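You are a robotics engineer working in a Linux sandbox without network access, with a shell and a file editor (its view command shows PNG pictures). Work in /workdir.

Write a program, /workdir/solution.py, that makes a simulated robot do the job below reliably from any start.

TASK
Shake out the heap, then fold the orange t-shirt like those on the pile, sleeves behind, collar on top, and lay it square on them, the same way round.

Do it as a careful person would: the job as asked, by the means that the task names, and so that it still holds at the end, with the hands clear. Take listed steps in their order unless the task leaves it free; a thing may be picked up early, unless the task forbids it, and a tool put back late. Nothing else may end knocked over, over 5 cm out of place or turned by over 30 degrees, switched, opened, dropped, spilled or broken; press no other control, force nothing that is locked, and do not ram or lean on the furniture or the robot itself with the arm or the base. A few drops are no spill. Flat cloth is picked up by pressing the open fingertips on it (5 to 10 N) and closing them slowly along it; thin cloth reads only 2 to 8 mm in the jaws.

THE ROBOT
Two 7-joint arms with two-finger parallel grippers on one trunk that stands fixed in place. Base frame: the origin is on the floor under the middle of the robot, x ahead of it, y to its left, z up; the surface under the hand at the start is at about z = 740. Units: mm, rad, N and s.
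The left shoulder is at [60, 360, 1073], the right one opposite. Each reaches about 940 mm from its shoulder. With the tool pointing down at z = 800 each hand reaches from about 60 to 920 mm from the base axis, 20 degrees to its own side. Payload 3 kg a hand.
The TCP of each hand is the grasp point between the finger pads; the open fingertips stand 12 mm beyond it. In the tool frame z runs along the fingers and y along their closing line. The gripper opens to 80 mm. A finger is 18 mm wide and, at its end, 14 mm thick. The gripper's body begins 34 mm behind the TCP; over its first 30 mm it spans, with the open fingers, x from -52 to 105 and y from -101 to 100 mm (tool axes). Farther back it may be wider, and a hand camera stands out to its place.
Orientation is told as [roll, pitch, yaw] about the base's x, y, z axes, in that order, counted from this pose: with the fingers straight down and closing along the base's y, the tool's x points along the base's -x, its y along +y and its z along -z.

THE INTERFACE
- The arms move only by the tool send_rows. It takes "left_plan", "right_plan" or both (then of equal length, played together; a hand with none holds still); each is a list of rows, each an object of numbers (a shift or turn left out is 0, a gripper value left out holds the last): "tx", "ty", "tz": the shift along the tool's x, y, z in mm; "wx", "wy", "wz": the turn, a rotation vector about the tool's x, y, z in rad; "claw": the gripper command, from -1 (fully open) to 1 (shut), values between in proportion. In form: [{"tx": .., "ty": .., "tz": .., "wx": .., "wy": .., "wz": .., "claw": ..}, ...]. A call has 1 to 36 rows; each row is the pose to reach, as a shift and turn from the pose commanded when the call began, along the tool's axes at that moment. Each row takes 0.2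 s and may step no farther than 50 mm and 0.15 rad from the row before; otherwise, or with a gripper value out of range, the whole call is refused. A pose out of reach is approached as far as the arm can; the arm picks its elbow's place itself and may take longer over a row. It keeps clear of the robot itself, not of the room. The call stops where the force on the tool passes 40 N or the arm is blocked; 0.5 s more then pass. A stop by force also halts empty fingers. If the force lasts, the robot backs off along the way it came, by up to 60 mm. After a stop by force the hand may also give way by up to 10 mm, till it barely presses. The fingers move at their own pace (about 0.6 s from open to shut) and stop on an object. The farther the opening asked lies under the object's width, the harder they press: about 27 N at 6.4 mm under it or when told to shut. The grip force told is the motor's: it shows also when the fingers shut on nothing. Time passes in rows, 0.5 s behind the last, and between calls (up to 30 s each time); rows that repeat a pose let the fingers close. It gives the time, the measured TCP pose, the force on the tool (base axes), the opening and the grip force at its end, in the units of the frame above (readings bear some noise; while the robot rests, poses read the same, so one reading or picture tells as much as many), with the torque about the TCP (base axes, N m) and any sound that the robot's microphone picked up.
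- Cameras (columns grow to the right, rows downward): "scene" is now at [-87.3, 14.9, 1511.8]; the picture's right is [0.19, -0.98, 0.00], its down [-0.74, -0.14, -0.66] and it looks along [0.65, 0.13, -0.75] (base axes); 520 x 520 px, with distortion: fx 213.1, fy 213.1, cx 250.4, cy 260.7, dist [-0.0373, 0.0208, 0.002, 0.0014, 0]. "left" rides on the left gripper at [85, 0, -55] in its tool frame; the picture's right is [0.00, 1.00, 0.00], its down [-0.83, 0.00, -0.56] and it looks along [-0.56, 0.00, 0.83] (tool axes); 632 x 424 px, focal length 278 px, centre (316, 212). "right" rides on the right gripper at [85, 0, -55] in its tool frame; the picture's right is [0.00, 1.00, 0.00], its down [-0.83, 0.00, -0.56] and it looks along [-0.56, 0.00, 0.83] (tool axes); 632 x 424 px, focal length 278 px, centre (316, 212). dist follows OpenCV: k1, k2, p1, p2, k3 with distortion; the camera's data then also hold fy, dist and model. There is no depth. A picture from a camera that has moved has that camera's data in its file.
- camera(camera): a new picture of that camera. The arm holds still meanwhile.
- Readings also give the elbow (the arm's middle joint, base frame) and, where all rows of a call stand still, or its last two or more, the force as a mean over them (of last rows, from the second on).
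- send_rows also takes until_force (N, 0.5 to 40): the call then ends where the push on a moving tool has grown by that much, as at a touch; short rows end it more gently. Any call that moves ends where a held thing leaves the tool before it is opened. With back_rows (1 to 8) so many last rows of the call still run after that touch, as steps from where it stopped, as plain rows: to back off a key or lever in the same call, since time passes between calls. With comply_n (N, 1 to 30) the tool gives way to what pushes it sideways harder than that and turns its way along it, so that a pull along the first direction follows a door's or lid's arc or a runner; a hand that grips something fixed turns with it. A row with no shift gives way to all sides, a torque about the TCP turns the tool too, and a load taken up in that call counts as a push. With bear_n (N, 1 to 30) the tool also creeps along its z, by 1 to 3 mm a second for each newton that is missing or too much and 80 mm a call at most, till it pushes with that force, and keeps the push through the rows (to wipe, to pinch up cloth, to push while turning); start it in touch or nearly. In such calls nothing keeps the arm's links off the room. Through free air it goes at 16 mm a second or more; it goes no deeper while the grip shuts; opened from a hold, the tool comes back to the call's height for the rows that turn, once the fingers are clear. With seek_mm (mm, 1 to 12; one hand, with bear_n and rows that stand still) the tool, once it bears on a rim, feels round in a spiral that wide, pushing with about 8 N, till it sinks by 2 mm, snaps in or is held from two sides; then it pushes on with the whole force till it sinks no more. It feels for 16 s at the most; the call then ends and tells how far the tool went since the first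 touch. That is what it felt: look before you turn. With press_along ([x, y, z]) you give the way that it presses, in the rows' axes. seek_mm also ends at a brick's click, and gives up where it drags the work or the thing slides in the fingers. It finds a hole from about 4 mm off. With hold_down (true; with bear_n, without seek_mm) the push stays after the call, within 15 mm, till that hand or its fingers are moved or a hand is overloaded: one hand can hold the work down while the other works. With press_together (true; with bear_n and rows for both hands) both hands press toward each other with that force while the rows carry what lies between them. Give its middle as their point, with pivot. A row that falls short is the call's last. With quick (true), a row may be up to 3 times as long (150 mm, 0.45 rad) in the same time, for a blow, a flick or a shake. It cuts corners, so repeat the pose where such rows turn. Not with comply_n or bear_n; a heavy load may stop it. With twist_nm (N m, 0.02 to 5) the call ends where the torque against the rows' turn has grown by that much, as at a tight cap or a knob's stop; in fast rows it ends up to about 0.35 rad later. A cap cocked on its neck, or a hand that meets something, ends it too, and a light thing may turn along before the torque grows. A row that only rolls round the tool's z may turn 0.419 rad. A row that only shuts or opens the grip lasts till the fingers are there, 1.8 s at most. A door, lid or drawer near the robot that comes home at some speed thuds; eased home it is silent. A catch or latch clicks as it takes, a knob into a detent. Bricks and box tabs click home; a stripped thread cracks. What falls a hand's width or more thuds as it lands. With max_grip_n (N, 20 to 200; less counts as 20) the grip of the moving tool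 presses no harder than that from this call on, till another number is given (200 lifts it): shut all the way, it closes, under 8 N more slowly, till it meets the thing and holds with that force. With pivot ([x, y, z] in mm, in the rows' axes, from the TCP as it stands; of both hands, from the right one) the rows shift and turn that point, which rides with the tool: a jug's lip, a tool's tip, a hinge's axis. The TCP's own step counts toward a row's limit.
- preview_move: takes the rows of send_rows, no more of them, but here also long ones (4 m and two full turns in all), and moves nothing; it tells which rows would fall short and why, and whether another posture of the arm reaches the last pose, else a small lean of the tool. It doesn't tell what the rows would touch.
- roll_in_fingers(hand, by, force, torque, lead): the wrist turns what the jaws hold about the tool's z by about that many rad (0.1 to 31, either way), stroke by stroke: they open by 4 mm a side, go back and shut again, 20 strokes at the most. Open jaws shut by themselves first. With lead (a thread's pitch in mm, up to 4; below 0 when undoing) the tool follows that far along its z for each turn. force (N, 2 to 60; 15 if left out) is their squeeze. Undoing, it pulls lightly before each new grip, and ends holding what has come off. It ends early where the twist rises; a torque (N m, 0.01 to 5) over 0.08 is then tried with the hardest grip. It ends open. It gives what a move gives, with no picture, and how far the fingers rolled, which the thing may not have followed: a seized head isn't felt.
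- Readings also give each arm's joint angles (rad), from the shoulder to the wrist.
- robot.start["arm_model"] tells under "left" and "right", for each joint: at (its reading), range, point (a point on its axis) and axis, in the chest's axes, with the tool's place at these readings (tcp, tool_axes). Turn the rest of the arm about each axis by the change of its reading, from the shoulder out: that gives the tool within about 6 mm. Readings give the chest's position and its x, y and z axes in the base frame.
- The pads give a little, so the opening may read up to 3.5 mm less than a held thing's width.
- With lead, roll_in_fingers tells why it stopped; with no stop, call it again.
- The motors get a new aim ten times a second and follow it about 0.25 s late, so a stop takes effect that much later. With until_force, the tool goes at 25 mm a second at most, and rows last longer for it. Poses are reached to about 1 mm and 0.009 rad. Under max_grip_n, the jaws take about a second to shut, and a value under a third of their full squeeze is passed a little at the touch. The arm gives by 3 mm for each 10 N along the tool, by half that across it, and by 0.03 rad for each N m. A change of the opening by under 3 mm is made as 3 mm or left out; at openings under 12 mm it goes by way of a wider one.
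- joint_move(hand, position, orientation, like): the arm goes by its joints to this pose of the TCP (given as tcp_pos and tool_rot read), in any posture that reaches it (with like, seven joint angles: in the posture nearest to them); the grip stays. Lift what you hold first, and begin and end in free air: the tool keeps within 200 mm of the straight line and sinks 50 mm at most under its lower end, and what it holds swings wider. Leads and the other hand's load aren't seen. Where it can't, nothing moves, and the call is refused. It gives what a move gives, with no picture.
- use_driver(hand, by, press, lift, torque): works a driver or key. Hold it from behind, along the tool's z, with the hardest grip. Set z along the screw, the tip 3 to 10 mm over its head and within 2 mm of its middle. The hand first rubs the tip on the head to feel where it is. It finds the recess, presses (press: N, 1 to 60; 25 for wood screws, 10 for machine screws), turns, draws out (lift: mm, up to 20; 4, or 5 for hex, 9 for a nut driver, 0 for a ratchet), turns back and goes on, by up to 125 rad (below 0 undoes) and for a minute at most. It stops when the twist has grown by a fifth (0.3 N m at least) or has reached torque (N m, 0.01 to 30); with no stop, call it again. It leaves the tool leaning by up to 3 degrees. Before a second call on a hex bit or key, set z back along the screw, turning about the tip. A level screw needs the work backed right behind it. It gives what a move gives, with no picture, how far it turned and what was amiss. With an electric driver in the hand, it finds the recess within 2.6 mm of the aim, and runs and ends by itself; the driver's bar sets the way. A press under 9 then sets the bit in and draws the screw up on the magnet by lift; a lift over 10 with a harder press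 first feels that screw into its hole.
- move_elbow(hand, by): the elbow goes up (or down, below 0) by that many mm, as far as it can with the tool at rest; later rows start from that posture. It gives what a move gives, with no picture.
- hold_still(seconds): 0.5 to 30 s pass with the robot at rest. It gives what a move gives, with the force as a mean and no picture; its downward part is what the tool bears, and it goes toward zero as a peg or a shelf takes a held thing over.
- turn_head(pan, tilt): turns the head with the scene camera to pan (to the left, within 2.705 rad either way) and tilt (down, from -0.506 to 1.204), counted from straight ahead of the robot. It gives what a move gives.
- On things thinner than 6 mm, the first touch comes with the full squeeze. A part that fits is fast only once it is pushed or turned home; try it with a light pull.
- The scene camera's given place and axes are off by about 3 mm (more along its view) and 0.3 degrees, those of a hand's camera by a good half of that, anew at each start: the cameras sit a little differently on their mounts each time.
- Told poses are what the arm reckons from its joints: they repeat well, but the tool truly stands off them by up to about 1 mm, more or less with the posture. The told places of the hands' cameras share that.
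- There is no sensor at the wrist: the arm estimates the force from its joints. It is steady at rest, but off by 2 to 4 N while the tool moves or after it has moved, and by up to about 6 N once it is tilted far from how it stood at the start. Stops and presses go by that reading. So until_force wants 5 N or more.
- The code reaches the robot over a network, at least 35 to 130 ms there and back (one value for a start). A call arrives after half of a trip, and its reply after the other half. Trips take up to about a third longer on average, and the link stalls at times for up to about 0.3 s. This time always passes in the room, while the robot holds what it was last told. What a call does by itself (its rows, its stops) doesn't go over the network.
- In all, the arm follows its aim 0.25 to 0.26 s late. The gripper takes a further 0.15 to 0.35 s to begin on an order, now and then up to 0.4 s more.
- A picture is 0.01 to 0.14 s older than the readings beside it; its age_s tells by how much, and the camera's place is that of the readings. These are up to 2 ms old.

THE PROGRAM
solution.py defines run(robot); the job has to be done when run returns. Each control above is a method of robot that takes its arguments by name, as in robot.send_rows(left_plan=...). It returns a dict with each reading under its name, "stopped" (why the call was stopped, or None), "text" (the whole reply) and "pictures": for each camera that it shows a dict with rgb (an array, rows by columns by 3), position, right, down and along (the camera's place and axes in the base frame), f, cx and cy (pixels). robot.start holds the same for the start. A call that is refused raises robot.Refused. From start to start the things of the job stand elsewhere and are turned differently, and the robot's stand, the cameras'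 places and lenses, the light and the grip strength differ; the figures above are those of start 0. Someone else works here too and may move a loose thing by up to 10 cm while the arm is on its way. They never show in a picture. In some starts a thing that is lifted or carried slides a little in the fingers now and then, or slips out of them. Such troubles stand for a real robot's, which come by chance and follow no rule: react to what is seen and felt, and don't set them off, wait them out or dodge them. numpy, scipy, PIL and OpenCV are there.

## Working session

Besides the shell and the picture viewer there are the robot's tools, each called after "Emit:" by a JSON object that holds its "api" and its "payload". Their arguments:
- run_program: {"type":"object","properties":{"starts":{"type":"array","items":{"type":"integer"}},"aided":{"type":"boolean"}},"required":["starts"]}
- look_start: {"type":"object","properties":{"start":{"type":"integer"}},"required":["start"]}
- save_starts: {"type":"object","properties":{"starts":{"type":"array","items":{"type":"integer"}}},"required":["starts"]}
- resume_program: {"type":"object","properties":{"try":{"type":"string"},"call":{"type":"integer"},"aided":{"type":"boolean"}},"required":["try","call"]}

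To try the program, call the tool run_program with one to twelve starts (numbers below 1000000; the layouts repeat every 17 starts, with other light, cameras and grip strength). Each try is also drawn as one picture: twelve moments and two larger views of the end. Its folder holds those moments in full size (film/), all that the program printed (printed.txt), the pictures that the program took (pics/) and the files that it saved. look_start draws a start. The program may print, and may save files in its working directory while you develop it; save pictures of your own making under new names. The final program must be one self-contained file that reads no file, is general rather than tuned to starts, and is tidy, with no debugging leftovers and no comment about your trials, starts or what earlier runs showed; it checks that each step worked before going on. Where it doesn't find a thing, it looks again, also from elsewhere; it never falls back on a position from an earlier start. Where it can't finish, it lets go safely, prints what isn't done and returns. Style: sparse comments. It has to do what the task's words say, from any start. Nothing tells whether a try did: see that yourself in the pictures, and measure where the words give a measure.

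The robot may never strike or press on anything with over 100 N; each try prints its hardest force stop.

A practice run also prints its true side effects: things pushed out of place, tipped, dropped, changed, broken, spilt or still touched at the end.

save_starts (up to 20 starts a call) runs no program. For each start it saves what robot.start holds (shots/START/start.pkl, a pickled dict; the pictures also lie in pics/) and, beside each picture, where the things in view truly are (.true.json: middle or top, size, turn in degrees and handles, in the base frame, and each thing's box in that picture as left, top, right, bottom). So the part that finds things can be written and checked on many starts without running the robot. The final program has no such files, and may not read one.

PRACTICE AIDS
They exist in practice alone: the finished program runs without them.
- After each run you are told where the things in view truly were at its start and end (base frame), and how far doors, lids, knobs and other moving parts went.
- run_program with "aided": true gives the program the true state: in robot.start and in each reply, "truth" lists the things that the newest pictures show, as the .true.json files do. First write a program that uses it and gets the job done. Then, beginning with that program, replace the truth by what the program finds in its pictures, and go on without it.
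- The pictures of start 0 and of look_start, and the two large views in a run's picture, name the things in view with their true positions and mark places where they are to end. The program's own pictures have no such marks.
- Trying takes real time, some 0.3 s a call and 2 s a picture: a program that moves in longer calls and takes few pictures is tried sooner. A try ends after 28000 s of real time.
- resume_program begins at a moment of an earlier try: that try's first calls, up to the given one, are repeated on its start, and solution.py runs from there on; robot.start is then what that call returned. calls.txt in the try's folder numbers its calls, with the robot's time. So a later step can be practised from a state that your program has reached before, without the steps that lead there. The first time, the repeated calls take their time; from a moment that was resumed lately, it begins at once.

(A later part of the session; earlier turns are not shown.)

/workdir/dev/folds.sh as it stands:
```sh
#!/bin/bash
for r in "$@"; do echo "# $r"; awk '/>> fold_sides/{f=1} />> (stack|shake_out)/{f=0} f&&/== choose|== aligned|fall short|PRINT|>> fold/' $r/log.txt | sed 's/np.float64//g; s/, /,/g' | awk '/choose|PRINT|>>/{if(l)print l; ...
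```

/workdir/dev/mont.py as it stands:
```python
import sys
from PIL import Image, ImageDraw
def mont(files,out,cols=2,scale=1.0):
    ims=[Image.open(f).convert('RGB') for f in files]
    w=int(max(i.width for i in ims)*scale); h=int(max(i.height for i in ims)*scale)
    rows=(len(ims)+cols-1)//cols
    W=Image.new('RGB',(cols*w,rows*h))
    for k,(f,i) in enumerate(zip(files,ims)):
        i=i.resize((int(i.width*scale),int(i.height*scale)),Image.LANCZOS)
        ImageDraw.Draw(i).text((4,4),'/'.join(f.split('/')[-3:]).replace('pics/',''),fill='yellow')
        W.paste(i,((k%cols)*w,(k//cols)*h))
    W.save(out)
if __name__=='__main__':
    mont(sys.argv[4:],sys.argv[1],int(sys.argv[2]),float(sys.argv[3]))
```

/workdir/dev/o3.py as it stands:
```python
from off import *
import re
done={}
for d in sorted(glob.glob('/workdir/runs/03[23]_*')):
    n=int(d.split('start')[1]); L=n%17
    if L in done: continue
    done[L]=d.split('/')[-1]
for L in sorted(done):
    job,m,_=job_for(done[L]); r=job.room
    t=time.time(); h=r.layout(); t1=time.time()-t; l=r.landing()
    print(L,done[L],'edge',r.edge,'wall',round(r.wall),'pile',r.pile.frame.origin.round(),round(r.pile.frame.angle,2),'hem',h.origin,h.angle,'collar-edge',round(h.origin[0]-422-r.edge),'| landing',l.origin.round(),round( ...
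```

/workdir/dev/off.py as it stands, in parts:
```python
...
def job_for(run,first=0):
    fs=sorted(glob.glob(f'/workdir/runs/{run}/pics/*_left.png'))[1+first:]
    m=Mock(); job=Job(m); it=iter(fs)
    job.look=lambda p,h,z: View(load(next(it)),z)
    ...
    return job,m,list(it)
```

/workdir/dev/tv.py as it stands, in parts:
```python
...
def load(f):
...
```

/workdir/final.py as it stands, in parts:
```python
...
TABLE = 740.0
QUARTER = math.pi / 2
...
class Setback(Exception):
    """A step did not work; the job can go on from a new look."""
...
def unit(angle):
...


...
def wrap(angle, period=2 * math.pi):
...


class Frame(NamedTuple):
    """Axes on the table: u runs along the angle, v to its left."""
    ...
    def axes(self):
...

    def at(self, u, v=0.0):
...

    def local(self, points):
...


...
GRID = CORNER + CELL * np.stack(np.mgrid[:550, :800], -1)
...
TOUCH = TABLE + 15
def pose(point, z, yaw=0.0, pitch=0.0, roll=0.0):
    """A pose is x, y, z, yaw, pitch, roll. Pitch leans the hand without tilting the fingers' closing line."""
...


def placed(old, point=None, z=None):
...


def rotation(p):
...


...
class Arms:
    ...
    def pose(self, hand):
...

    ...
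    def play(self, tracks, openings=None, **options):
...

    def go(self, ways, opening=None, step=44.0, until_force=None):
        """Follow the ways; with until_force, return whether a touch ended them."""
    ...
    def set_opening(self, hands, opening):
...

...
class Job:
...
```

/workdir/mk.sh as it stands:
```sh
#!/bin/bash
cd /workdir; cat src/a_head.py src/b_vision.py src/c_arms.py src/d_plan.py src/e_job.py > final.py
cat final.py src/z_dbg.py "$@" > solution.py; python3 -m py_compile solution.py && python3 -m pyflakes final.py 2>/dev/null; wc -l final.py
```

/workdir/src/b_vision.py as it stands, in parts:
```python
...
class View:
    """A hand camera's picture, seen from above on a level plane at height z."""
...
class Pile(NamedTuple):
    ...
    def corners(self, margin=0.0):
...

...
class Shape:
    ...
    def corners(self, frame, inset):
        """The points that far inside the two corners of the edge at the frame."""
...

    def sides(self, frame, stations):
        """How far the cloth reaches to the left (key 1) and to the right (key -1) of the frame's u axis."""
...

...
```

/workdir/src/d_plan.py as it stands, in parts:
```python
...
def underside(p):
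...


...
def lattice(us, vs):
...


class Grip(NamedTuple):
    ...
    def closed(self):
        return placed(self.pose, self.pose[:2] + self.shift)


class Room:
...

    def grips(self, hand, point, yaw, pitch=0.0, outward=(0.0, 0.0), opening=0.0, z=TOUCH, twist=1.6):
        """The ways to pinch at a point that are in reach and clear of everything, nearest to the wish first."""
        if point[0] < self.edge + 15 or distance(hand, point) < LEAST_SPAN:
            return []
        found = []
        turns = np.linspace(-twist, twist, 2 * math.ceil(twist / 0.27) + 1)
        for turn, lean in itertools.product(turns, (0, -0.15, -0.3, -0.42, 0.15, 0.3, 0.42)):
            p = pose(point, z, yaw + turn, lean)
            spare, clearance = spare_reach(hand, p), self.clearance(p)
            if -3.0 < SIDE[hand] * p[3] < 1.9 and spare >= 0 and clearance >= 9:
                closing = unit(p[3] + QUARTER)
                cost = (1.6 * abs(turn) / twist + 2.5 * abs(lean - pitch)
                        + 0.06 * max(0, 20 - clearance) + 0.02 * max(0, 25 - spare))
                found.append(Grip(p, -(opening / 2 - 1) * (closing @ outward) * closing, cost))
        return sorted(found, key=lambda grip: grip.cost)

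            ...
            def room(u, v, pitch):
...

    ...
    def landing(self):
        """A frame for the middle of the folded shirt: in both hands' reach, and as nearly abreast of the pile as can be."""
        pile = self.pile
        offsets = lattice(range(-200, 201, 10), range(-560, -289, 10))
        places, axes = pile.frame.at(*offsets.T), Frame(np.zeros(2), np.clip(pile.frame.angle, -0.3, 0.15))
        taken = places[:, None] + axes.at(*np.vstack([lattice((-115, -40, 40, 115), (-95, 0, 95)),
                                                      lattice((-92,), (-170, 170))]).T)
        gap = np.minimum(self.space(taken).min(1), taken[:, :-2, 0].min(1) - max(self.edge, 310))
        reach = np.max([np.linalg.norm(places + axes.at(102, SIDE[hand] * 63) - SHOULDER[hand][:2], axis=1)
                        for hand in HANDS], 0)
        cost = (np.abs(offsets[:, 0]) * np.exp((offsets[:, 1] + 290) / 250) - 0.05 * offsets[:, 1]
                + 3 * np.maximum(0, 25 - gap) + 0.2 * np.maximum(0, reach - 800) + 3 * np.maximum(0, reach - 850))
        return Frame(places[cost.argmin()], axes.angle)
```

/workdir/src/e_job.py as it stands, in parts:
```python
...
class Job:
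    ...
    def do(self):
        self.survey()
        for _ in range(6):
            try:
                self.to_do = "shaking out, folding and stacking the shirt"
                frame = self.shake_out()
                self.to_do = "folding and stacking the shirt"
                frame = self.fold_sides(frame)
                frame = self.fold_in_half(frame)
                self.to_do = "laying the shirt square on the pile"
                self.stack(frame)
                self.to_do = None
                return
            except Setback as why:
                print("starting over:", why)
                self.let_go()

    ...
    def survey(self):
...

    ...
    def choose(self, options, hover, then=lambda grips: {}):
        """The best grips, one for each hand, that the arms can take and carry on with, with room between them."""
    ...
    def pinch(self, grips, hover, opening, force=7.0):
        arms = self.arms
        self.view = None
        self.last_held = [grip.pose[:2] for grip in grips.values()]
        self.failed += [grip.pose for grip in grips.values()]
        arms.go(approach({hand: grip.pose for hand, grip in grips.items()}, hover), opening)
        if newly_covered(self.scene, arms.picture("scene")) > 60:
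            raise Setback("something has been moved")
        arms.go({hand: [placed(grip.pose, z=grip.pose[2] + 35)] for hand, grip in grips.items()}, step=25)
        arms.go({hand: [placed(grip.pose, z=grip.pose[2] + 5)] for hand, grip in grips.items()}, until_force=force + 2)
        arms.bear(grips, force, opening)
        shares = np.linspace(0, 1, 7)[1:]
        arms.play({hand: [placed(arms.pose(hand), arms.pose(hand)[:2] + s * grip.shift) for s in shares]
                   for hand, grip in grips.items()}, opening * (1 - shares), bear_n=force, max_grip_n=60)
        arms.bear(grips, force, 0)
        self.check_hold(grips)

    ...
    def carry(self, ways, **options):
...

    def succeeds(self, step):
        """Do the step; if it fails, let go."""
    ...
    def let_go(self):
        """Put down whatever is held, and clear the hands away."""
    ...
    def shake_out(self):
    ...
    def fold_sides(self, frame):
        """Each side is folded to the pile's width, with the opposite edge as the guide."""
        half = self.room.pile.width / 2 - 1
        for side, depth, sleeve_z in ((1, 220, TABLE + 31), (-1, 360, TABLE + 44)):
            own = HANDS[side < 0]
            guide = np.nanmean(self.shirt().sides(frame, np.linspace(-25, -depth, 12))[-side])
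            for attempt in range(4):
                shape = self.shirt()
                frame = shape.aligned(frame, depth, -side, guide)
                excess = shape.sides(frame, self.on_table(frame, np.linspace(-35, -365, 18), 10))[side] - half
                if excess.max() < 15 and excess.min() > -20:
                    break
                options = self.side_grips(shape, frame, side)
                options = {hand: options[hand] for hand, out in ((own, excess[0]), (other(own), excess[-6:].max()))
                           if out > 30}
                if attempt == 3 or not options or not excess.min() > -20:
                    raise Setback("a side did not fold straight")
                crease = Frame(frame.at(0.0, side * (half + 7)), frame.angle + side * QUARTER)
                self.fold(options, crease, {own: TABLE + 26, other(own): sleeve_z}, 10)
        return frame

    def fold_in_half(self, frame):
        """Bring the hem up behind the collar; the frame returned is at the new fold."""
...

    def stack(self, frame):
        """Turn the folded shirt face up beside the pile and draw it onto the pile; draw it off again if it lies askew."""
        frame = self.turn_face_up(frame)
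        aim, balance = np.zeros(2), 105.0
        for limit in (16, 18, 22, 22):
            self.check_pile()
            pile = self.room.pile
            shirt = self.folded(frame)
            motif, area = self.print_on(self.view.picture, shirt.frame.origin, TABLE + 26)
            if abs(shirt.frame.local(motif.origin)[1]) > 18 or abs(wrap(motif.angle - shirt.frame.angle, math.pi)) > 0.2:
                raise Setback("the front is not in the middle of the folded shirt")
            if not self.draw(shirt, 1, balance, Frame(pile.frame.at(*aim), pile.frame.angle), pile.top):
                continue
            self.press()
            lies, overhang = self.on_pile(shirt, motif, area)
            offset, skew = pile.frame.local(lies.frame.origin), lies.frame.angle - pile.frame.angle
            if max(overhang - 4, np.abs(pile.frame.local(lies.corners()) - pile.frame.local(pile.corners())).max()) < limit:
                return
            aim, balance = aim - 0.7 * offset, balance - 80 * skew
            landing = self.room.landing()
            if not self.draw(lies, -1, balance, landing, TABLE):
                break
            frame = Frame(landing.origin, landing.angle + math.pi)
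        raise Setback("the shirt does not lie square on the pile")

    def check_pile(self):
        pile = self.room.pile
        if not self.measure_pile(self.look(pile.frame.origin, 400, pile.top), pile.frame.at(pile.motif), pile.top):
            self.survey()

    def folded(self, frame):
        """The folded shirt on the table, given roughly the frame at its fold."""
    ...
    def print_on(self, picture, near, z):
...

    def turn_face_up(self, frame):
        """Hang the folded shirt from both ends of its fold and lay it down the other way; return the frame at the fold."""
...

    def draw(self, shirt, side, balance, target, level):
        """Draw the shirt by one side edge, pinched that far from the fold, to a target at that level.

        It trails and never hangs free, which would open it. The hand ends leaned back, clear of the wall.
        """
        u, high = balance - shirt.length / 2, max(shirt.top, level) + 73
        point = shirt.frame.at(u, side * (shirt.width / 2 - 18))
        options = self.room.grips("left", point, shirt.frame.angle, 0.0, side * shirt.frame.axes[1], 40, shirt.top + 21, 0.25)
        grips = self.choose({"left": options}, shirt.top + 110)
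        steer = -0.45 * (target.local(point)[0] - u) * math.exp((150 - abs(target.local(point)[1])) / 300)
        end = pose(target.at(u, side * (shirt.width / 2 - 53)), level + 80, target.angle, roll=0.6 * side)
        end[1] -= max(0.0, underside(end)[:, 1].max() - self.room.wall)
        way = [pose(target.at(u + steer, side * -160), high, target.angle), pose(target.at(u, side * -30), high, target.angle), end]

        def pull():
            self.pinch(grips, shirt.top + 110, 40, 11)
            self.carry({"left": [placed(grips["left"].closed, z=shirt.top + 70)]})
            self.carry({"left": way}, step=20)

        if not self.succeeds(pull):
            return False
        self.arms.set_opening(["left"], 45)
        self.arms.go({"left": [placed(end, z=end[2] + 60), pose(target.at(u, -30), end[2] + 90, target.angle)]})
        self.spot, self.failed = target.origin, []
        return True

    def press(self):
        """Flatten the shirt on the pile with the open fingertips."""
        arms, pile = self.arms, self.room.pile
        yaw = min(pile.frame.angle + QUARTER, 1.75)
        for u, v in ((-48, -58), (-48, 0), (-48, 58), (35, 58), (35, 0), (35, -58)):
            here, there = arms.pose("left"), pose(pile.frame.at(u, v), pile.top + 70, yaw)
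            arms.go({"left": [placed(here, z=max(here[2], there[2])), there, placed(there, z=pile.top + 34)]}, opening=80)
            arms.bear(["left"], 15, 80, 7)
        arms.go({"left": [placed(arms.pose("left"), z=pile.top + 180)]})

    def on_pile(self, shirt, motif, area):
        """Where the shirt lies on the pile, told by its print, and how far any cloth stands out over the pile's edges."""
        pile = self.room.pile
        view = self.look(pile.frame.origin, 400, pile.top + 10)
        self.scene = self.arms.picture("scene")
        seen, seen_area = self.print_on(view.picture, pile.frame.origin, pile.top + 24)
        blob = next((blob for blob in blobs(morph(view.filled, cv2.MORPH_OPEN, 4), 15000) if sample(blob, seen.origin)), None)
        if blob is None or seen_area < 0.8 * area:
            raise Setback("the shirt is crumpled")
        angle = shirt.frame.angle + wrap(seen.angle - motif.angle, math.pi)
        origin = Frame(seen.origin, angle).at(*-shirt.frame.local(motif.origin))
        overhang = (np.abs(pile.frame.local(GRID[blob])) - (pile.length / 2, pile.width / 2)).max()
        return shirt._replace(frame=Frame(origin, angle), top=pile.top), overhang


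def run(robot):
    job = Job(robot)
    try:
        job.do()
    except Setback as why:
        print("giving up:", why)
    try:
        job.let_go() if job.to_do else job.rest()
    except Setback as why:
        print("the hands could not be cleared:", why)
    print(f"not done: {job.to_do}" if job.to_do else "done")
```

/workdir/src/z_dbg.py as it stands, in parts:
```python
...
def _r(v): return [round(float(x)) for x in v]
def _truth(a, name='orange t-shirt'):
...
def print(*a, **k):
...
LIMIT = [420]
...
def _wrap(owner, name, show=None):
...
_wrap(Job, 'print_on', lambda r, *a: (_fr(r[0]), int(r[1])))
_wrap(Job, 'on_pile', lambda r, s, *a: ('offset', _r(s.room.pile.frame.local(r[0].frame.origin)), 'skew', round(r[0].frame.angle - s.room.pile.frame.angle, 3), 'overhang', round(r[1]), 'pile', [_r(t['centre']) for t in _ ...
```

```bash
cd /workdir; python3 - <<'EOF'
import re
p='src/d_plan.py'; s=open(p).read()
s=s.replace('''        return placed(self.pose, self.pose[:2] + self.shift)
''','''        return self.pose + self.shift
''')
s=s.replace('''outward=(0.0, 0.0), opening=0.0, z=TOUCH, twist=1.6):''','''outward=(0.0, 0.0), opening=0.0, z=TOUCH, twist=1.6, roll=0.0):''')
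s=s.replace('''            p = pose(point, z, yaw + turn, lean)
''','''            p = pose(point, z, yaw + turn, lean, roll)
''')
s=s.replace('''                closing = unit(p[3] + QUARTER)
''','''                closing = np.r_[rotation(p)[:, 1], 0, 0, 0]
''')
s=s.replace("(closing @ outward) * closing","(closing[:2] @ outward) * closing")
s=s.replace("range(-560, -289, 10))","range(-560, -319, 10))")
s=s.replace('''                                                      lattice((-92,), (-170, 170))]).T)''','''                                                      [(-30, 185), (40, 185), (-92, 170), (-92, -170)]]).T)''')
s=s.replace("(offsets[:, 1] + 290) / 250","(offsets[:, 1] + 320) / 250")
open(p,'w').write(s)

p='src/e_job.py'; s=open(p).read()
s=s.replace('''        arms.play({hand: [placed(arms.pose(hand), arms.pose(hand)[:2] + s * grip.shift) for s in shares]
                   for hand, grip in grips.items()}, opening * (1 - shares), bear_n=force, max_grip_n=60)''','''        arms.play({hand: [arms.pose(hand) + s * grip.shift for s in shares] for hand, grip in grips.items()},
                  opening * (1 - shares), bear_n=force, max_grip_n=60)''')
s=s.replace('''        """Each side is folded to the pile's width, with the opposite edge as the guide."""''','''        """Fold each side in, with the opposite edge as the guide; the hem's end, which ends underneath, a little farther."""''')
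s=s.replace("guide = np.nanmean(self.shirt().sides(frame, np.linspace(-25, -depth, 12))[-side])","guide = self.shirt().sides(frame, np.linspace(-25, -depth, 12))[-side]")
s=s.replace("crease = Frame(frame.at(0.0, side * (half + 7)), frame.angle + side * QUARTER)","crease = Frame(frame.at(0.0, side * (half + 1)), frame.angle + side * (QUARTER - 0.04))")
s=s.replace("if excess.max() < 15 and excess.min() > -20:","if excess.max() < 15 and excess.min() > -24:").replace("not excess.min() > -20:","not excess.min() > -24:")
a=s.index("    def stack(self, frame):"); b=s.index("    def check_pile(self):")
s=s[:a]+'''    def stack(self, frame, slack):
        """Turn the folded shirt face up beside the pile, draw it onto the pile and smooth it."""
        frame = self.turn_face_up(frame)
        for _ in range(3):
            self.check_pile()
            shirt = self.folded(frame)
            motif, area = self.print_on(self.view.picture, shirt.frame.origin, TABLE + 26)
            if abs(shirt.frame.local(motif.origin)[1]) > 18 or abs(wrap(motif.angle - shirt.frame.angle, math.pi)) > 0.2:
                raise Setback("the front is not in the middle of the folded shirt")
            if self.succeeds(functools.partial(self.draw, shirt)):
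                break
        else:
            raise Setback("the folded shirt could not be drawn onto the pile")
        self.press()
        offset, overhang = self.on_pile(shirt, motif, area)
        if offset > 19 + slack or overhang > 18 + slack:
            raise Setback("the shirt does not lie square on the pile")

'''+s[b:]
a=s.index("    def draw(self"); b=s.index("    def press(self):")
s=s[:a]+'''    def draw(self, shirt):
        """Scoop up all layers of the left edge and draw the shirt by it onto the pile.

        It trails and never hangs free, which would open it. The hand ends leaned back, clear of the wall.
        """
        arms, target, top = self.arms, self.room.pile.frame, self.room.pile.top
        u = 112 - shirt.length / 2
        point = shirt.frame.at(u, shirt.width / 2 - 10)
        options = self.room.grips("left", point, shirt.frame.angle, 0.0, shirt.frame.axes[1], 40, TOUCH + 6, 0.25, -0.33)
        grip = self.choose({"left": options}, TABLE + 110)["left"]
        self.pinch({"left": grip}, TABLE + 110, 40, 13)
        self.carry({"left": [placed(grip.closed, grip.closed[:2] + 10 * shirt.frame.axes[1], TABLE + 90)]})
        behind, aside = target.local(point) - (u, 0)
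        steer = -0.45 * behind * math.exp((150 + aside) / 300)
        end = pose(target.at(u, shirt.width / 2 - 40), top + 70, target.angle, roll=0.5)
        end[1] -= max(0.0, underside(end)[:, 1].max() - self.room.wall - 8)
        self.carry({"left": [pose(target.at(u + steer, -160), top + 84, target.angle, roll=-0.1),
                             pose(target.at(u, -30), top + 84, target.angle), end]}, step=20)
        arms.set_opening(["left"], 45)
        arms.go({"left": [placed(end, z=top + 150), pose(target.at(u, -30), top + 170, target.angle)]})
        self.spot, self.failed = target.origin, []

'''+s[b:]
s=s.replace('''        """Where the shirt lies on the pile, told by its print, and how far any cloth stands out over the pile's edges."""''','''        """How far the shirt's corners are from the pile's, told by its print, and how far any cloth stands out."""''')
s=s.replace('''        return shirt._replace(frame=Frame(origin, angle), top=pile.top), overhang''','''        corners = shirt._replace(frame=Frame(origin, angle)).corners()
        return np.abs(pile.frame.local(corners) - pile.frame.local(pile.corners())).max(), overhang''')
s=s.replace("        for _ in range(6):\n            try:","        for attempt in range(6):\n            try:").replace("self.stack(frame)\n","self.stack(frame, 1.5 * attempt)\n")
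open(p,'w').write(s)

p='src/z_dbg.py'; s=open(p).read()
s=s[:s.index("_wrap(Job, 'on_pile'")]+'''_wrap(Job, 'on_pile', lambda r, s, *a: ('offset, overhang', _r(r), 'pile', [_r(t['centre']) for t in _truth(s.arms, 'folded orange t-shirt')],
      'true', [[_r(s.room.pile.frame.local(np.array(c[:2]))) + [round(c[2])] for c in t['own_corners'] + [t['neck'], t['centre']]] + [t['top_z']] for t in _truth(s.arms)]))
'''
open(p,'w').write(s)
EOF
grep -n "With a side" -B3 -A3 src/b_vision.py; grep -n "stack\|attempt in range(6" src/e_job.py; ./mk.sh; cd dev; python3 o3.py | cut -d'|' -f2; python3 - <<'EOF'
import json,glob
f=glob.glob('/workdir/shots/*/pics/*left*.true.json')[0]; d=json.load(open(f)); print([ (t['name'],list(t)) for t in (d['things'] if isinstance(d,dict) else d) if 'shirt' in t['name']])
EOF
```

```text
230-    def aligned(self, frame, depth, side=0, half=0.0):
231-        """The frame, set on the end that u points to and on the middle line of the cloth behind it.
232-
233:        With a side, that line is taken to run half a width from this side's edge.
234-        """
235-        stations = np.linspace(-25, -depth, 12)
236-        frame = Frame(frame.at(0.0, frame.local(self.centre)[1]), frame.angle)
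71:        for attempt in range(6):
73:                self.to_do = "shaking out, folding and stacking the shirt"
75:                self.to_do = "folding and stacking the shirt"
79:                self.stack(frame, 1.5 * attempt)
505:    # -------- stacking
507:    def stack(self, frame, slack):
1231 final.py
 landing [ 507. -131.] -0.3 [ 170. -520.] 0.2
 landing [472. 166.] -0.3 [  30. -320.] 0.2
 landing [717. -36.] 0.02 [  -0. -320.] 0.2
 landing [531.  -6.] -0.3 [  -0. -320.] 0.2
 landing [748. -48.] 0.15 [-130. -390.] 0.2
 landing [701.  65.] 0.15 [ -70. -540.] 0.2
 landing [661.  90.] -0.02 [  -0. -340.] 0.2
 landing [542.  41.] 0.15 [  -0. -320.] 0.2
 landing [750. -38.] 0.15 [ -80. -360.] 0.2
 landing [749. -37.] 0.09 [-100. -490.] 0.2
 landing [753. -41.] 0.15 [ -60. -380.] 0.2
 landing [686.  43.] 0.15 [   0. -360.] 0.2
 landing [578.  15.] -0.11 [  -0. -320.] 0.2
 landing [658. -34.] 0.15 [  -0. -320.] 0.2
 landing [671.  60.] 0.01 [   0. -450.] 0.2
 landing [707.  25.] -0.3 [   0. -320.] 0.2
 landing [511.  55.] -0.3 [  40. -320.] 0.2
[('orange t-shirt', ['name', 'centre', 'corners', 'top_z', 'own_corners', 'lies_open', 'neck', 'box']), ('folded orange t-shirt', ['name', 'centre', 'size', 'yaw', 'tilt', 'foot_top_z', 'box']), ('folded orange t-shirt', ['name', 'centre', 'size', 'yaw', 'tilt', 'foot_top_z', 'box'])]
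```

```bash
cd /workdir; sed -i 's/- 0.05 \* offsets\[:, 1\]/- 0.12 * offsets[:, 1]/' src/d_plan.py; sed -i "s/With a side, that line is taken to run half a width from this side's edge./With a side, that line is taken to run the given half widths from this side's edge./" src/b_vision.py; ./mk.sh; cd dev; python3 o3.py | cut -d'|' -f2 | tr '\n' ' '; cat > o4.py <<'EOF'
from off import *
A='/workdir/runs/032_start62/pics/%s_left.png'; B='/workdir/runs/038_start62/pics/%s_left.png'; C='/workdir/runs/040_start62/pics/%s_left.png'
job,m,rest=job_for('032_start62'); print([r[-12:-9] for r in rest])
seq=[B%'141',B%'163',B%'165',C%'209']; m.pics['left']=load(seq[0])
def look(p,h,z):
    Job.look(job,p,h,z); return View(load(seq.pop(0)),z)
job.look=look; job.spot=np.array([500.,-5])
op=job.on_pile; job.on_pile=lambda *a:(print(op(*a)),(0,0))[1]
job.stack(Frame(np.array([603., -9.]), -0.04),0); print(m.n)
EOF
python3 o4.py
```

```text
1231 final.py
 landing [509.  85.] -0.3 [  90. -320.] 0.2  landing [472. 166.] -0.3 [  30. -320.] 0.3  landing [717. -36.] 0.02 [  -0. -320.] 0.2  landing [531.  -6.] -0.3 [  -0. -320.] 0.2  landing [748. -48.] 0.15 [-130. -390.] 0.2  landing [701.  65.] 0.15 [ -70. -540.] 0.2  landing [661. 110.] -0.02 [   0. -320.] 0.2  landing [542.  41.] 0.15 [  -0. -320.] 0.2  landing [750. -38.] 0.15 [ -80. -360.] 0.2  landing [748. -27.] 0.09 [-100. -480.] 0.2  landing [753. -41.] 0.15 [ -60. -380.] 0.2  landing [677.  82.] 0.15 [  -0. -320.] 0.3  landing [578.  15.] -0.11 [  -0. -320.] 0.3  landing [658. -34.] 0.15 [  -0. -320.] 0.3  landing [669. 160.] 0.01 [   0. -350.] 0.2  landing [707.  25.] -0.3 [   0. -320.] 0.2  landing [511.  55.] -0.3 [  40. -320.] 0.3 ['014', '036', '060', '080', '099', '119', '121', '134', '139', '147', '149', '152', '154', '156',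 '175', '177', '197', '218', '238']
(np.float64(26.87500883404087), np.float64(12.637476860418872))
41
```

```bash
cd /workdir; python3 - <<'EOF'
p='src/e_job.py'; s=open(p).read()
a=s.index("        angle = shirt.frame.angle + wrap(seen.angle"); b=s.index("\n\ndef run(robot)")
s=s[:a]+'''        offset = np.abs(pile.frame.local(seen.origin) - shirt.frame.local(motif.origin)).max()
        return offset, (np.abs(pile.frame.local(GRID[blob])) - (pile.length / 2, pile.width / 2)).max()
'''+s[b:]
s=s.replace('''"""How far the shirt's corners are from the pile's, told by its print, and how far any cloth stands out."""''','''"""How far the shirt is off the pile's middle, told by its print, and how far any cloth stands out."""''')
s=s.replace("if blob is None or seen_area < 0.8 * area:","if blob is None or seen_area < 0.8 * area or abs(wrap(seen.angle - pile.frame.angle, math.pi)) > 0.22:")
open(p,'w').write(s)
EOF
cat > dev/one.py <<'EOF'

LIMIT[0] = 400
def main(robot):
    job = Job(robot)
    try:
        job.survey()
        while True:
            try:
                frame = job.fold_in_half(job.fold_sides(job.shake_out()))
                break
            except Setback as why:
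                print("starting over:", why); job.let_go()
        LIMIT[0] += 60
        job.stack(frame, 0); print('done')
    except Setback as why:
        print('setback', why)
EOF
./mk.sh dev/one.py; cd dev; python3 o4.py
```

```text
1228 final.py
['014', '036', '060', '080', '099', '119', '121', '134', '139', '147', '149', '152', '154', '156', '175', '177', '197', '218', '238']
(np.float64(8.135280050723233), np.float64(12.637476860418872))
41
```

Emit:
{"api": "run_program", "payload": {"starts": [170,172,173,174,175,176,178,179,181,183,185,186], "aided": true}}

```text
start 170: the program ran to its end; ended at 282 s after 158 calls; force stops 0; side effects: none; picture: runs/041_start170/film.png
truly, at the start (base frame, mm): orange t-shirt middle [534.0, 140.0, 772.0], its own corners (two of the hem, then the upper outer ends) [[456.0, 155.0, 741.0], [528.0, 145.0, 741.0], [558.0, 33.0, 741.0], [499.0, 228.0, 741.0]], the middle of its top edge [610.0, 98.0, 745.0], 21% lying open; folded orange t-shirt middle [546.0, 414.0, 771.0], turned -113.0 degrees; honey jar middle [411.0, -295.0, 777.0], turned 0.0 degrees; folded orange t-shirt middle [541.0, 412.0, 750.0], turned -116.0 degrees; jam jar middle [411.0, -371.0, 777.0], turned 0.0 degrees; gift crate middle [610.0, -485.0, 763.0], turned -90.0 degrees; pillar candle middle [411.0, -447.0, 781.0], turned 0.0 degrees; leaflet middle [934.0, -435.0, 873.0], turned -90.0 degrees
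truly, at the end (base frame, mm): orange t-shirt middle [551.0, 424.0, 793.0], its own corners (two of the hem, then the upper outer ends) [[653.0, 480.0, 783.0], [570.0, 305.0, 788.0], [538.0, 344.0, 802.0], [618.0, 482.0, 801.0]], the middle of its top edge [652.0, 364.0, 781.0], 32% lying open; folded orange t-shirt middle [548.0, 419.0, 771.0], turned -112.0 degrees; jam jar middle [411.0, -371.0, 777.0], turned 0.0 degrees; honey jar middle [411.0, -295.0, 777.0], turned 0.0 degrees; folded orange t-shirt middle [541.0, 412.0, 750.0], turned -115.0 degrees; pillar candle middle [411.0, -447.0, 781.0], turned 0.0 degrees; tea tin middle [411.0, -523.0, 780.0], turned 0.0 degrees; gift crate middle [610.0, -485.0, 763.0], turned -90.0 degrees; cinnamon tin middle [411.0, -599.0, 782.0], turned 0.0 degrees
setback the shirt does not lie square on the pile

start 172: the program ran to its end; ended at 283 s after 160 calls; force stops 0; side effects: none; picture: runs/041_start172/film.png
truly, at the start (base frame, mm): orange t-shirt middle [673.0, 88.0, 772.0], its own corners (two of the hem, then the upper outer ends) [[595.0, 75.0, 741.0], [666.0, 91.0, 741.0], [733.0, -4.0, 741.0], [610.0, 159.0, 741.0]], the middle of its top edge [759.0, 75.0, 745.0], 20% lying open; honey jar middle [511.0, -345.0, 777.0], turned 0.0 degrees; folded orange t-shirt middle [716.0, 283.0, 771.0], turned -90.0 degrees; folded orange t-shirt middle [715.0, 273.0, 750.0], turned -93.0 degrees; jam jar middle [511.0, -421.0, 777.0], turned 0.0 degrees; pillar candle middle [511.0, -497.0, 781.0], turned 0.0 degrees; gift crate middle [710.0, -535.0, 763.0], turned -90.0 degrees; tea tin middle [511.0, -573.0, 780.0], turned 0.0 degrees
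truly, at the end (base frame, mm): orange t-shirt middle [707.0, 274.0, 792.0], its own corners (two of the hem, then the upper outer ends) [[784.0, 354.0, 783.0], [749.0, 173.0, 744.0], [735.0, 164.0, 773.0], [742.0, 346.0, 801.0]], the middle of its top edge [821.0, 276.0, 783.0], 31% lying open; folded orange t-shirt middle [716.0, 291.0, 771.0], turned -90.0 degrees; honey jar middle [511.0, -345.0, 777.0], turned 0.0 degrees; folded orange t-shirt middle [715.0, 275.0, 750.0], turned -93.0 degrees; jam jar middle [511.0, -421.0, 777.0], turned 0.0 degrees; pillar candle middle [511.0, -497.0, 781.0], turned 0.0 degrees; tea tin middle [511.0, -573.0, 780.0], turned 0.0 degrees; cinnamon tin middle [511.0, -649.0, 782.0], turned 0.0 degrees
setback the shirt does not lie square on the pile

start 173: the program ran to its end; ended at 287 s after 160 calls; force stops 0; side effects: none; picture: runs/041_start173/film.png
truly, at the start (base frame, mm): orange t-shirt middle [514.0, 79.0, 772.0], its own corners (two of the hem, then the upper outer ends) [[436.0, 67.0, 741.0], [507.0, 82.0, 741.0], [573.0, -14.0, 741.0], [452.0, 151.0, 741.0]], the middle of its top edge [600.0, 65.0, 745.0], 21% lying open; folded orange t-shirt middle [644.0, 292.0, 771.0], turned -111.0 degrees; folded orange t-shirt middle [639.0, 288.0, 750.0], turned -113.0 degrees; honey jar middle [411.0, -345.0, 777.0], turned 0.0 degrees; jam jar middle [411.0, -421.0, 777.0], turned 0.0 degrees
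truly, at the end (base frame, mm): orange t-shirt middle [635.0, 299.0, 793.0], its own corners (two of the hem, then the upper outer ends) [[725.0, 350.0, 784.0], [667.0, 202.0, 788.0], [631.0, 211.0, 792.0], [709.0, 365.0, 798.0]], the middle of its top edge [750.0, 250.0, 783.0], 32% lying open; folded orange t-shirt middle [648.0, 300.0, 771.0], turned -112.0 degrees; honey jar middle [411.0, -345.0, 777.0], turned 0.0 degrees; folded orange t-shirt middle [639.0, 288.0, 750.0], turned -114.0 degrees; jam jar middle [411.0, -421.0, 777.0], turned 0.0 degrees; pillar candle middle [411.0, -497.0, 781.0], turned 0.0 degrees; tea tin middle [411.0, -573.0, 780.0], turned 0.0 degrees; gift crate middle [610.0, -535.0, 763.0], turned -90.0 degrees; cinnamon tin middle [411.0, -649.0, 782.0], turned 0.0 degrees
done

start 174: the program ran to its end; ended at 404 s after 208 calls; force stops 1, the hardest at 40 N; side effects: tee is still touched; picture: runs/041_start174/film.png
truly, at the start (base frame, mm): orange t-shirt middle [702.0, 153.0, 772.0], its own corners (two of the hem, then the upper outer ends) [[624.0, 138.0, 741.0], [695.0, 155.0, 741.0], [764.0, 61.0, 741.0], [637.0, 222.0, 741.0]], the middle of its top edge [788.0, 141.0, 745.0], 21% lying open; honey jar middle [561.0, -295.0, 777.0], turned 0.0 degrees; folded orange t-shirt middle [784.0, 360.0, 771.0], turned -77.0 degrees; jam jar middle [561.0, -371.0, 777.0], turned 0.0 degrees; folded orange t-shirt middle [786.0, 358.0, 750.0], turned -80.0 degrees; pillar candle middle [561.0, -447.0, 781.0], turned 0.0 degrees
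truly, at the end (base frame, mm): orange t-shirt middle [628.0, -16.0, 756.0], its own corners (two of the hem, then the upper outer ends) [[827.0, 156.0, 750.0], [855.0, -153.0, 742.0], [527.0, -140.0, 770.0], [525.0, 212.0, 784.0]], the middle of its top edge [544.0, -51.0, 743.0], 74% lying open; honey jar middle [561.0, -295.0, 777.0], turned 0.0 degrees; jam jar middle [561.0, -371.0, 777.0], turned 0.0 degrees; pillar candle middle [561.0, -447.0, 781.0], turned 0.0 degrees; folded orange t-shirt middle [786.0, 358.0, 750.0], turned -80.0 degrees; folded orange t-shirt middle [784.0, 360.0, 771.0], turned -77.0 degrees; tea tin middle [561.0, -523.0, 780.0], turned 0.0 degrees; gift crate middle [760.0, -485.0, 763.0], turned -90.0 degrees; cinnamon tin middle [561.0, -599.0, 782.0], turned 0.0 degrees
starting over: a side did not fold straight
dev: time is up

start 175: the program ran to its end; ended at 290 s after 162 calls; force stops 0; side effects: none; picture: runs/041_start175/film.png
truly, at the start (base frame, mm): orange t-shirt middle [598.0, 320.0, 772.0], its own corners (two of the hem, then the upper outer ends) [[519.0, 329.0, 741.0], [591.0, 324.0, 741.0], [629.0, 214.0, 741.0], [556.0, 405.0, 741.0]], the middle of its top edge [676.0, 283.0, 745.0], 20% lying open; honey jar middle [461.0, -95.0, 777.0], turned 0.0 degrees; folded orange t-shirt middle [581.0, 595.0, 771.0], turned -71.0 degrees; folded orange t-shirt middle [583.0, 590.0, 750.0], turned -73.0 degrees; jam jar middle [461.0, -171.0, 777.0], turned 0.0 degrees; gift crate middle [660.0, -285.0, 763.0], turned -90.0 degrees; pillar candle middle [461.0, -247.0, 781.0], turned 0.0 degrees
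truly, at the end (base frame, mm): orange t-shirt middle [579.0, 597.0, 793.0], its own corners (two of the hem, then the upper outer ends) [[628.0, 695.0, 786.0], [678.0, 570.0, 784.0], [635.0, 549.0, 794.0], [590.0, 659.0, 798.0]], the middle of its top edge [682.0, 639.0, 783.0], 30% lying open; folded orange t-shirt middle [575.0, 610.0, 771.0], turned -70.0 degrees; tea tin middle [461.0, -323.0, 780.0], turned 0.0 degrees; cinnamon tin middle [461.0, -399.0, 782.0], turned 0.0 degrees; folded orange t-shirt middle [582.0, 593.0, 750.0], turned -73.0 degrees; pillar candle middle [461.0, -247.0, 781.0], turned 0.0 degrees; jam jar middle [461.0, -171.0, 777.0], turned 0.0 degrees; gift crate middle [660.0, -285.0, 763.0], turned -90.0 degrees; honey jar middle [461.0, -95.0, 777.0], turned 0.0 degrees
done

start 176: the program ran to its end; ended at 402 s after 199 calls; force stops 0; side effects: none; picture: runs/041_start176/film.png
truly, at the start (base frame, mm): orange t-shirt middle [690.0, 148.0, 772.0], its own corners (two of the hem, then the upper outer ends) [[611.0, 147.0, 741.0], [684.0, 152.0, 741.0], [735.0, 47.0, 741.0], [639.0, 228.0, 741.0]], the middle of its top edge [773.0, 122.0, 745.0], 20% lying open; honey jar middle [561.0, -295.0, 777.0], turned 0.0 degrees; folded orange t-shirt middle [665.0, 428.0, 771.0], turned -91.0 degrees; folded orange t-shirt middle [664.0, 418.0, 750.0], turned -94.0 degrees; jam jar middle [561.0, -371.0, 777.0], turned 0.0 degrees; pillar candle middle [561.0, -447.0, 781.0], turned 0.0 degrees
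truly, at the end (base frame, mm): orange t-shirt middle [618.0, 38.0, 740.0], its own corners (two of the hem, then the upper outer ends) [[829.0, 176.0, 741.0], [814.0, -116.0, 742.0], [479.0, -149.0, 724.0], [509.0, 235.0, 744.0]], the middle of its top edge [483.0, 50.0, 678.0], 81% lying open; jam jar middle [561.0, -371.0, 777.0], turned 0.0 degrees; honey jar middle [561.0, -295.0, 777.0], turned 0.0 degrees; pillar candle middle [561.0, -447.0, 781.0], turned 0.0 degrees; tea tin middle [561.0, -523.0, 780.0], turned 0.0 degrees; cinnamon tin middle [561.0, -599.0, 782.0], turned 0.0 degrees
starting over: stopped in row 7 (left hand): the arm was blocked; the commanded pose is now the measured one
dev: time is up

start 178: the program ran to its end; ended at 403 s after 200 calls; force stops 0; side effects: tee is still touched; picture: runs/041_start178/film.png
truly, at the start (base frame, mm): orange t-shirt middle [618.0, 128.0, 772.0], its own corners (two of the hem, then the upper outer ends) [[547.0, 92.0, 741.0], [610.0, 128.0, 741.0], [703.0, 57.0, 741.0], [537.0, 176.0, 741.0]], the middle of its top edge [704.0, 141.0, 745.0], 20% lying open; folded orange t-shirt middle [733.0, 329.0, 771.0], turned -76.0 degrees; honey jar middle [511.0, -295.0, 777.0], turned 0.0 degrees; folded orange t-shirt middle [735.0, 327.0, 750.0], turned -78.0 degrees; jam jar middle [511.0, -371.0, 777.0], turned 0.0 degrees; pillar candle middle [511.0, -447.0, 781.0], turned 0.0 degrees
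truly, at the end (base frame, mm): orange t-shirt middle [587.0, 3.0, 1048.0], its own corners (two of the hem, then the upper outer ends) [[585.0, 165.0, 1236.0], [582.0, -140.0, 1237.0], [618.0, -159.0, 931.0], [619.0, 154.0, 926.0]], the middle of its top edge [596.0, -1.0, 854.0], 14% lying open
starting over: a side did not fold straight
dev: time is up

start 179: the program ran to its end; ended at 453 s after 243 calls; force stops 0; side effects: none; picture: runs/041_start179/film.png
truly, at the start (base frame, mm): orange t-shirt middle [750.0, 128.0, 772.0], its own corners (two of the hem, then the upper outer ends) [[676.0, 157.0, 741.0], [745.0, 134.0, 741.0], [753.0, 18.0, 741.0], [732.0, 221.0, 741.0]], the middle of its top edge [816.0, 72.0, 745.0], 20% lying open; honey jar middle [561.0, -295.0, 777.0], turned 0.0 degrees; jam jar middle [561.0, -371.0, 777.0], turned 0.0 degrees; pillar candle middle [561.0, -447.0, 781.0], turned 0.0 degrees; folded orange t-shirt middle [807.0, 462.0, 771.0], turned -85.0 degrees; folded orange t-shirt middle [809.0, 456.0, 750.0], turned -88.0 degrees
truly, at the end (base frame, mm): orange t-shirt middle [793.0, 468.0, 794.0], its own corners (two of the hem, then the upper outer ends) [[854.0, 536.0, 786.0], [857.0, 436.0, 793.0], [843.0, 380.0, 784.0], [841.0, 560.0, 797.0]], the middle of its top edge [915.0, 461.0, 784.0], 31% lying open; folded orange t-shirt middle [806.0, 476.0, 771.0], turned -87.0 degrees; folded orange t-shirt middle [809.0, 458.0, 750.0], turned -88.0 degrees; jam jar middle [561.0, -371.0, 777.0], turned 0.0 degrees; honey jar middle [561.0, -295.0, 777.0], turned 0.0 degrees; pillar candle middle [561.0, -447.0, 781.0], turned 0.0 degrees; tea tin middle [561.0, -523.0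, 780.0], turned 0.0 degrees; cinnamon tin middle [561.0, -599.0, 782.0], turned 0.0 degrees
starting over: stopped in row 10 (left hand): the arm was blocked (forearm on something outside); the commanded pose is now the measured one
setback the shirt does not lie square on the pile

start 181: the program ran to its end; ended at 276 s after 157 calls; force stops 0; side effects: none; picture: runs/041_start181/film.png
truly, at the start (base frame, mm): orange t-shirt middle [564.0, 153.0, 772.0], its own corners (two of the hem, then the upper outer ends) [[485.0, 159.0, 741.0], [558.0, 157.0, 741.0], [600.0, 48.0, 741.0], [521.0, 237.0, 741.0]], the middle of its top edge [644.0, 119.0, 745.0], 21% lying open; folded orange t-shirt middle [614.0, 395.0, 771.0], turned -79.0 degrees; honey jar middle [411.0, -295.0, 777.0], turned 0.0 degrees; folded orange t-shirt middle [616.0, 393.0, 750.0], turned -82.0 degrees; jam jar middle [411.0, -371.0, 777.0], turned 0.0 degrees; pillar candle middle [411.0, -447.0, 781.0], turned 0.0 degrees
truly, at the end (base frame, mm): orange t-shirt middle [605.0, 403.0, 793.0], its own corners (two of the hem, then the upper outer ends) [[675.0, 486.0, 785.0], [679.0, 352.0, 795.0], [637.0, 322.0, 796.0], [598.0, 461.0, 793.0]], the middle of its top edge [722.0, 418.0, 783.0], 31% lying open; folded orange t-shirt middle [613.0, 408.0, 771.0], turned -80.0 degrees; jam jar middle [411.0, -371.0, 777.0], turned 0.0 degrees; honey jar middle [411.0, -295.0, 777.0], turned 0.0 degrees; folded orange t-shirt middle [616.0, 396.0, 750.0], turned -82.0 degrees; pillar candle middle [411.0, -447.0, 781.0], turned 0.0 degrees; tea tin middle [411.0, -523.0, 780.0], turned 0.0 degrees; gift crate middle [610.0, -485.0, 763.0], turned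 -90.0 degrees; cinnamon tin middle [411.0, -599.0, 782.0], turned 0.0 degrees
setback the shirt does not lie square on the pile

start 183: the program ran to its end; ended at 401 s after 244 calls; force stops 1, the hardest at 40 N; side effects: none; picture: runs/041_start183/film.png
truly, at the start (base frame, mm): orange t-shirt middle [636.0, 65.0, 772.0], its own corners (two of the hem, then the upper outer ends) [[557.0, 59.0, 741.0], [629.0, 69.0, 741.0], [688.0, -32.0, 741.0], [579.0, 141.0, 741.0]], the middle of its top edge [720.0, 45.0, 745.0], 21% lying open; folded orange t-shirt middle [561.0, 269.0, 771.0], turned -72.0 degrees; honey jar middle [411.0, -345.0, 777.0], turned 0.0 degrees; folded orange t-shirt middle [563.0, 265.0, 750.0], turned -75.0 degrees; jam jar middle [411.0, -421.0, 777.0], turned 0.0 degrees; pillar candle middle [411.0, -497.0, 781.0], turned 0.0 degrees
truly, at the end (base frame, mm): orange t-shirt middle [611.0, -71.0, 746.0], its own corners (two of the hem, then the upper outer ends) [[393.0, -209.0, 753.0], [401.0, 72.0, 742.0], [746.0, 23.0, 743.0], [649.0, -249.0, 746.0]], the middle of its top edge [783.0, -90.0, 743.0], 83% lying open; honey jar middle [411.0, -345.0, 777.0], turned 0.0 degrees; jam jar middle [411.0, -421.0, 777.0], turned 0.0 degrees; pillar candle middle [411.0, -497.0, 781.0], turned 0.0 degrees; tea tin middle [411.0, -573.0, 780.0], turned 0.0 degrees; folded orange t-shirt middle [563.0, 265.0, 750.0], turned -75.0 degrees; folded orange t-shirt middle [561.0, 269.0, 771.0], turned -72.0 degrees; gift crate middle [610.0, -535.0, 763.0], turned -90.0 degrees
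starting over: a side did not fold straight
trying again: stopped in row 19 (right hand): the force on the tool passed its limit at 40 N (the readings are from after the stop); the commanded pose is now the measured one
dev: time is up

start 185: the program ran to its end; ended at 401 s after 190 calls; force stops 0; side effects: tee is still touched; picture: runs/041_start185/film.png
truly, at the start (base frame, mm): orange t-shirt middle [709.0, 128.0, 772.0], its own corners (two of the hem, then the upper outer ends) [[632.0, 108.0, 741.0], [702.0, 130.0, 741.0], [776.0, 40.0, 741.0], [641.0, 193.0, 741.0]], the middle of its top edge [796.0, 121.0, 745.0], 20% lying open; honey jar middle [561.0, -295.0, 777.0], turned 0.0 degrees; jam jar middle [561.0, -371.0, 777.0], turned 0.0 degrees; folded orange t-shirt middle [804.0, 327.0, 771.0], turned -107.0 degrees; folded orange t-shirt middle [799.0, 320.0, 750.0], turned -109.0 degrees; pillar candle middle [561.0, -447.0, 781.0], turned 0.0 degrees
truly, at the end (base frame, mm): orange t-shirt middle [584.0, 49.0, 749.0], its own corners (two of the hem, then the upper outer ends) [[642.0, 286.0, 752.0], [587.0, 175.0, 746.0], [662.0, -62.0, 754.0], [763.0, -16.0, 749.0]], the middle of its top edge [559.0, -141.0, 742.0], 52% lying open; folded orange t-shirt middle [799.0, 320.0, 750.0], turned -109.0 degrees; honey jar middle [561.0, -295.0, 777.0], turned 0.0 degrees; folded orange t-shirt middle [804.0, 327.0, 771.0], turned -107.0 degrees; jam jar middle [561.0, -371.0, 777.0], turned 0.0 degrees; pillar candle middle [561.0, -447.0, 781.0], turned 0.0 degrees; gift crate middle [760.0, -485.0, 763.0], turned -90.0 degrees; tea tin middle [561.0, -523.0, 780.0], turned 0.0 degrees
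starting over: stopped in row 10 (left hand): the arm was blocked (forearm on something outside); the commanded pose is now the measured one
dev: time is up

start 186: the program ran to its end; ended at 403 s after 212 calls; force stops 0; side effects: none; picture: runs/041_start186/film.png
truly, at the start (base frame, mm): orange t-shirt middle [530.0, 96.0, 772.0], its own corners (two of the hem, then the upper outer ends) [[454.0, 119.0, 741.0], [525.0, 101.0, 741.0], [542.0, -14.0, 741.0], [506.0, 187.0, 741.0]], the middle of its top edge [601.0, 45.0, 745.0], 21% lying open; folded orange t-shirt middle [649.0, 344.0, 771.0], turned -122.0 degrees; folded orange t-shirt middle [642.0, 342.0, 750.0], turned -125.0 degrees; honey jar middle [411.0, -345.0, 777.0], turned 0.0 degrees; jam jar middle [411.0, -421.0, 777.0], turned 0.0 degrees
truly, at the end (base frame, mm): orange t-shirt middle [495.0, -34.0, 748.0], its own corners (two of the hem, then the upper outer ends) [[350.0, 172.0, 744.0], [623.0, 139.0, 742.0], [597.0, -212.0, 749.0], [614.0, -43.0, 754.0]], the middle of its top edge [439.0, -216.0, 742.0], 57% lying open; honey jar middle [411.0, -345.0, 777.0], turned 0.0 degrees; jam jar middle [411.0, -421.0, 777.0], turned 0.0 degrees; folded orange t-shirt middle [649.0, 344.0, 771.0], turned -122.0 degrees; pillar candle middle [411.0, -497.0, 781.0], turned 0.0 degrees; folded orange t-shirt middle [642.0, 342.0, 750.0], turned -125.0 degrees; tea tin middle [411.0, -573.0, 780.0], turned 0.0 degrees; gift crate middle [610.0, -535.0, 763.0], turned -90.0 degrees; cinnamon tin middle [411.0, -649.0, 782.0], turned 0.0 degrees
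starting over: a side did not fold straight
starting over: a side did not fold straight
dev: time is up
```

```bash
cd /workdir; for s in 170 172 173 175 179 181; do echo "# $s"; grep -E "== (folded|print_on|landing|on_pile|measure_pile)" runs/041_start$s/log.txt | sed 's/np.float64//g' | cut -c1-260; done; python3 dev/fin.py v/b.png 3 $(for s in 170 172 173 175 179 181; do echo runs/041_start$s:-1; done); python3 dev/mont.py v/a.png 3 0.8 $(for s in 170 172 173 175 179 181; do ls runs/041_start$s/pics/*left.png | tail -2 | head -1; done)
```

```text
# 170
== measure_pile (([548, 416], -0.387), [187, 226, 783, -37])
== folded (([492, 15], (3.096)), [193, 227])
== landing (([510, 86], (-0.3)), [90, -320])
== measure_pile (([548, 416], -0.386), [186, 224, 783, -37])
== folded (([513, 84], (-0.326)), [191, 226])
== print_on (([500, 79], 2.752), 1258)
== print_on (([548, 425], 2.736), 1080)
== on_pile ('offset, overhang', [18, 24], 'pile', [[548, 419, 771], [541, 412, 750]], 'true', [[[73, 99, 783], [62, -94, 788], [17, -70, 802], [39, 88, 801], [115, -9, 781], [-1, 9, 793], 826.0]])
# 172
== measure_pile (([713, 285], 0.003), [186, 226, 784, -36])
== folded (([506, -9], (3.14)), [192, 226])
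== landing (([714, -35], (0.003)), [0, -320])
== measure_pile (([714, 285], 0.014), [185, 225, 784, -37])
== folded (([705, -41], (-0.089)), [189, 221])
== print_on (([695, -48], 3.045), 1346)
== print_on (([701, 277], 3.115), 1098)
== on_pile ('offset, overhang', [4, 31], 'pile', [[716, 291, 771], [715, 275, 750]], 'true', [[[71, 68, 783], [33, -113, 744], [19, -121, 773], [29, 60, 801], [107, -11, 783], [-7, -11, 792], 818.0]])
# 173
== measure_pile (([644, 294], -0.351), [185, 226, 783, -36])
== folded (([487, -72], (3.13)), [189, 226])
== landing (([534, -6], (-0.3)), [0, -320])
== measure_pile (([645, 293], -0.368), [185, 224, 783, -37])
== folded (([535, -11], (-0.353)), [186, 240])
== print_on (([521, -13], 2.826), 1298)
== print_on (([635, 298], 2.821), 1081)
== on_pile ('offset, overhang', [8, 16], 'pile', [[648, 300, 771], [639, 288, 750]], 'true', [[[55, 82, 784], [54, -77, 788], [17, -81, 792], [34, 90, 798], [114, -2, 783], [-11, 2, 793], 817.0]])
# 175
== measure_pile (([577, 599], 0.367), [185, 226, 782, -36])
== folded (([428, 156], (-3.14)), [198, 226])
== landing (([706, 70], (0.15)), [-70, -540])
== measure_pile (([578, 599], 0.37), [185, 225, 782, -37])
== folded (([696, 67], (0.152)), [191, 217])
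== print_on (([684, 63], -2.972), 1330)
== print_on (([570, 597], -2.688), 1137)
== on_pile ('offset, overhang', [4, 13], 'pile', [[575, 610, 771], [582, 593, 750]], 'true', [[[81, 71, 786], [83, -63, 784], [35, -67, 794], [33, 51, 798], [111, -1, 783], [0, -2, 793], 818.0]])
# 179
== measure_pile (([804, 463], 0.099), [187, 228, 781, -35])
== folded (([523, 48], (-3.138)), [189, 228])
== landing (([752, -24], (0.099)), [-100, -480])
== measure_pile (([804, 463], 0.096), [187, 229, 781, -35])
== folded (([745, -27], (0.144)), [189, 224])
== print_on (([741, -31], -3.065), 1237)
== print_on (([796, 466], -3.102), 1164)
== on_pile ('offset, overhang', [7, 19], 'pile', [[806, 476, 771], [809, 458, 750]], 'true', [[[57, 68, 786], [50, -32, 793], [31, -87, 784], [46, 93, 797], [110, -13, 784], [-11, 6, 794], 823.0]])
# 181
== measure_pile (([613, 398], 0.201), [185, 226, 781, -36])
== folded (([478, -4], (-3.071)), [195, 219])
== landing (([676, 84], (0.15)), [0, -320])
== measure_pile (([613, 397], 0.2), [185, 225, 781, -37])
== folded (([666, 82], (0.173)), [193, 221])
== print_on (([651, 75], -2.941), 1236)
== print_on (([599, 402], -2.922), 1147)
== on_pile ('offset, overhang', [11, 19], 'pile', [[613, 408, 771], [616, 396, 750]], 'true', [[[78, 74, 785], [55, -58, 795], [8, -79, 796], [-2, 65, 793], [110, -2, 783], [-7, 7, 793], 816.0]])
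```

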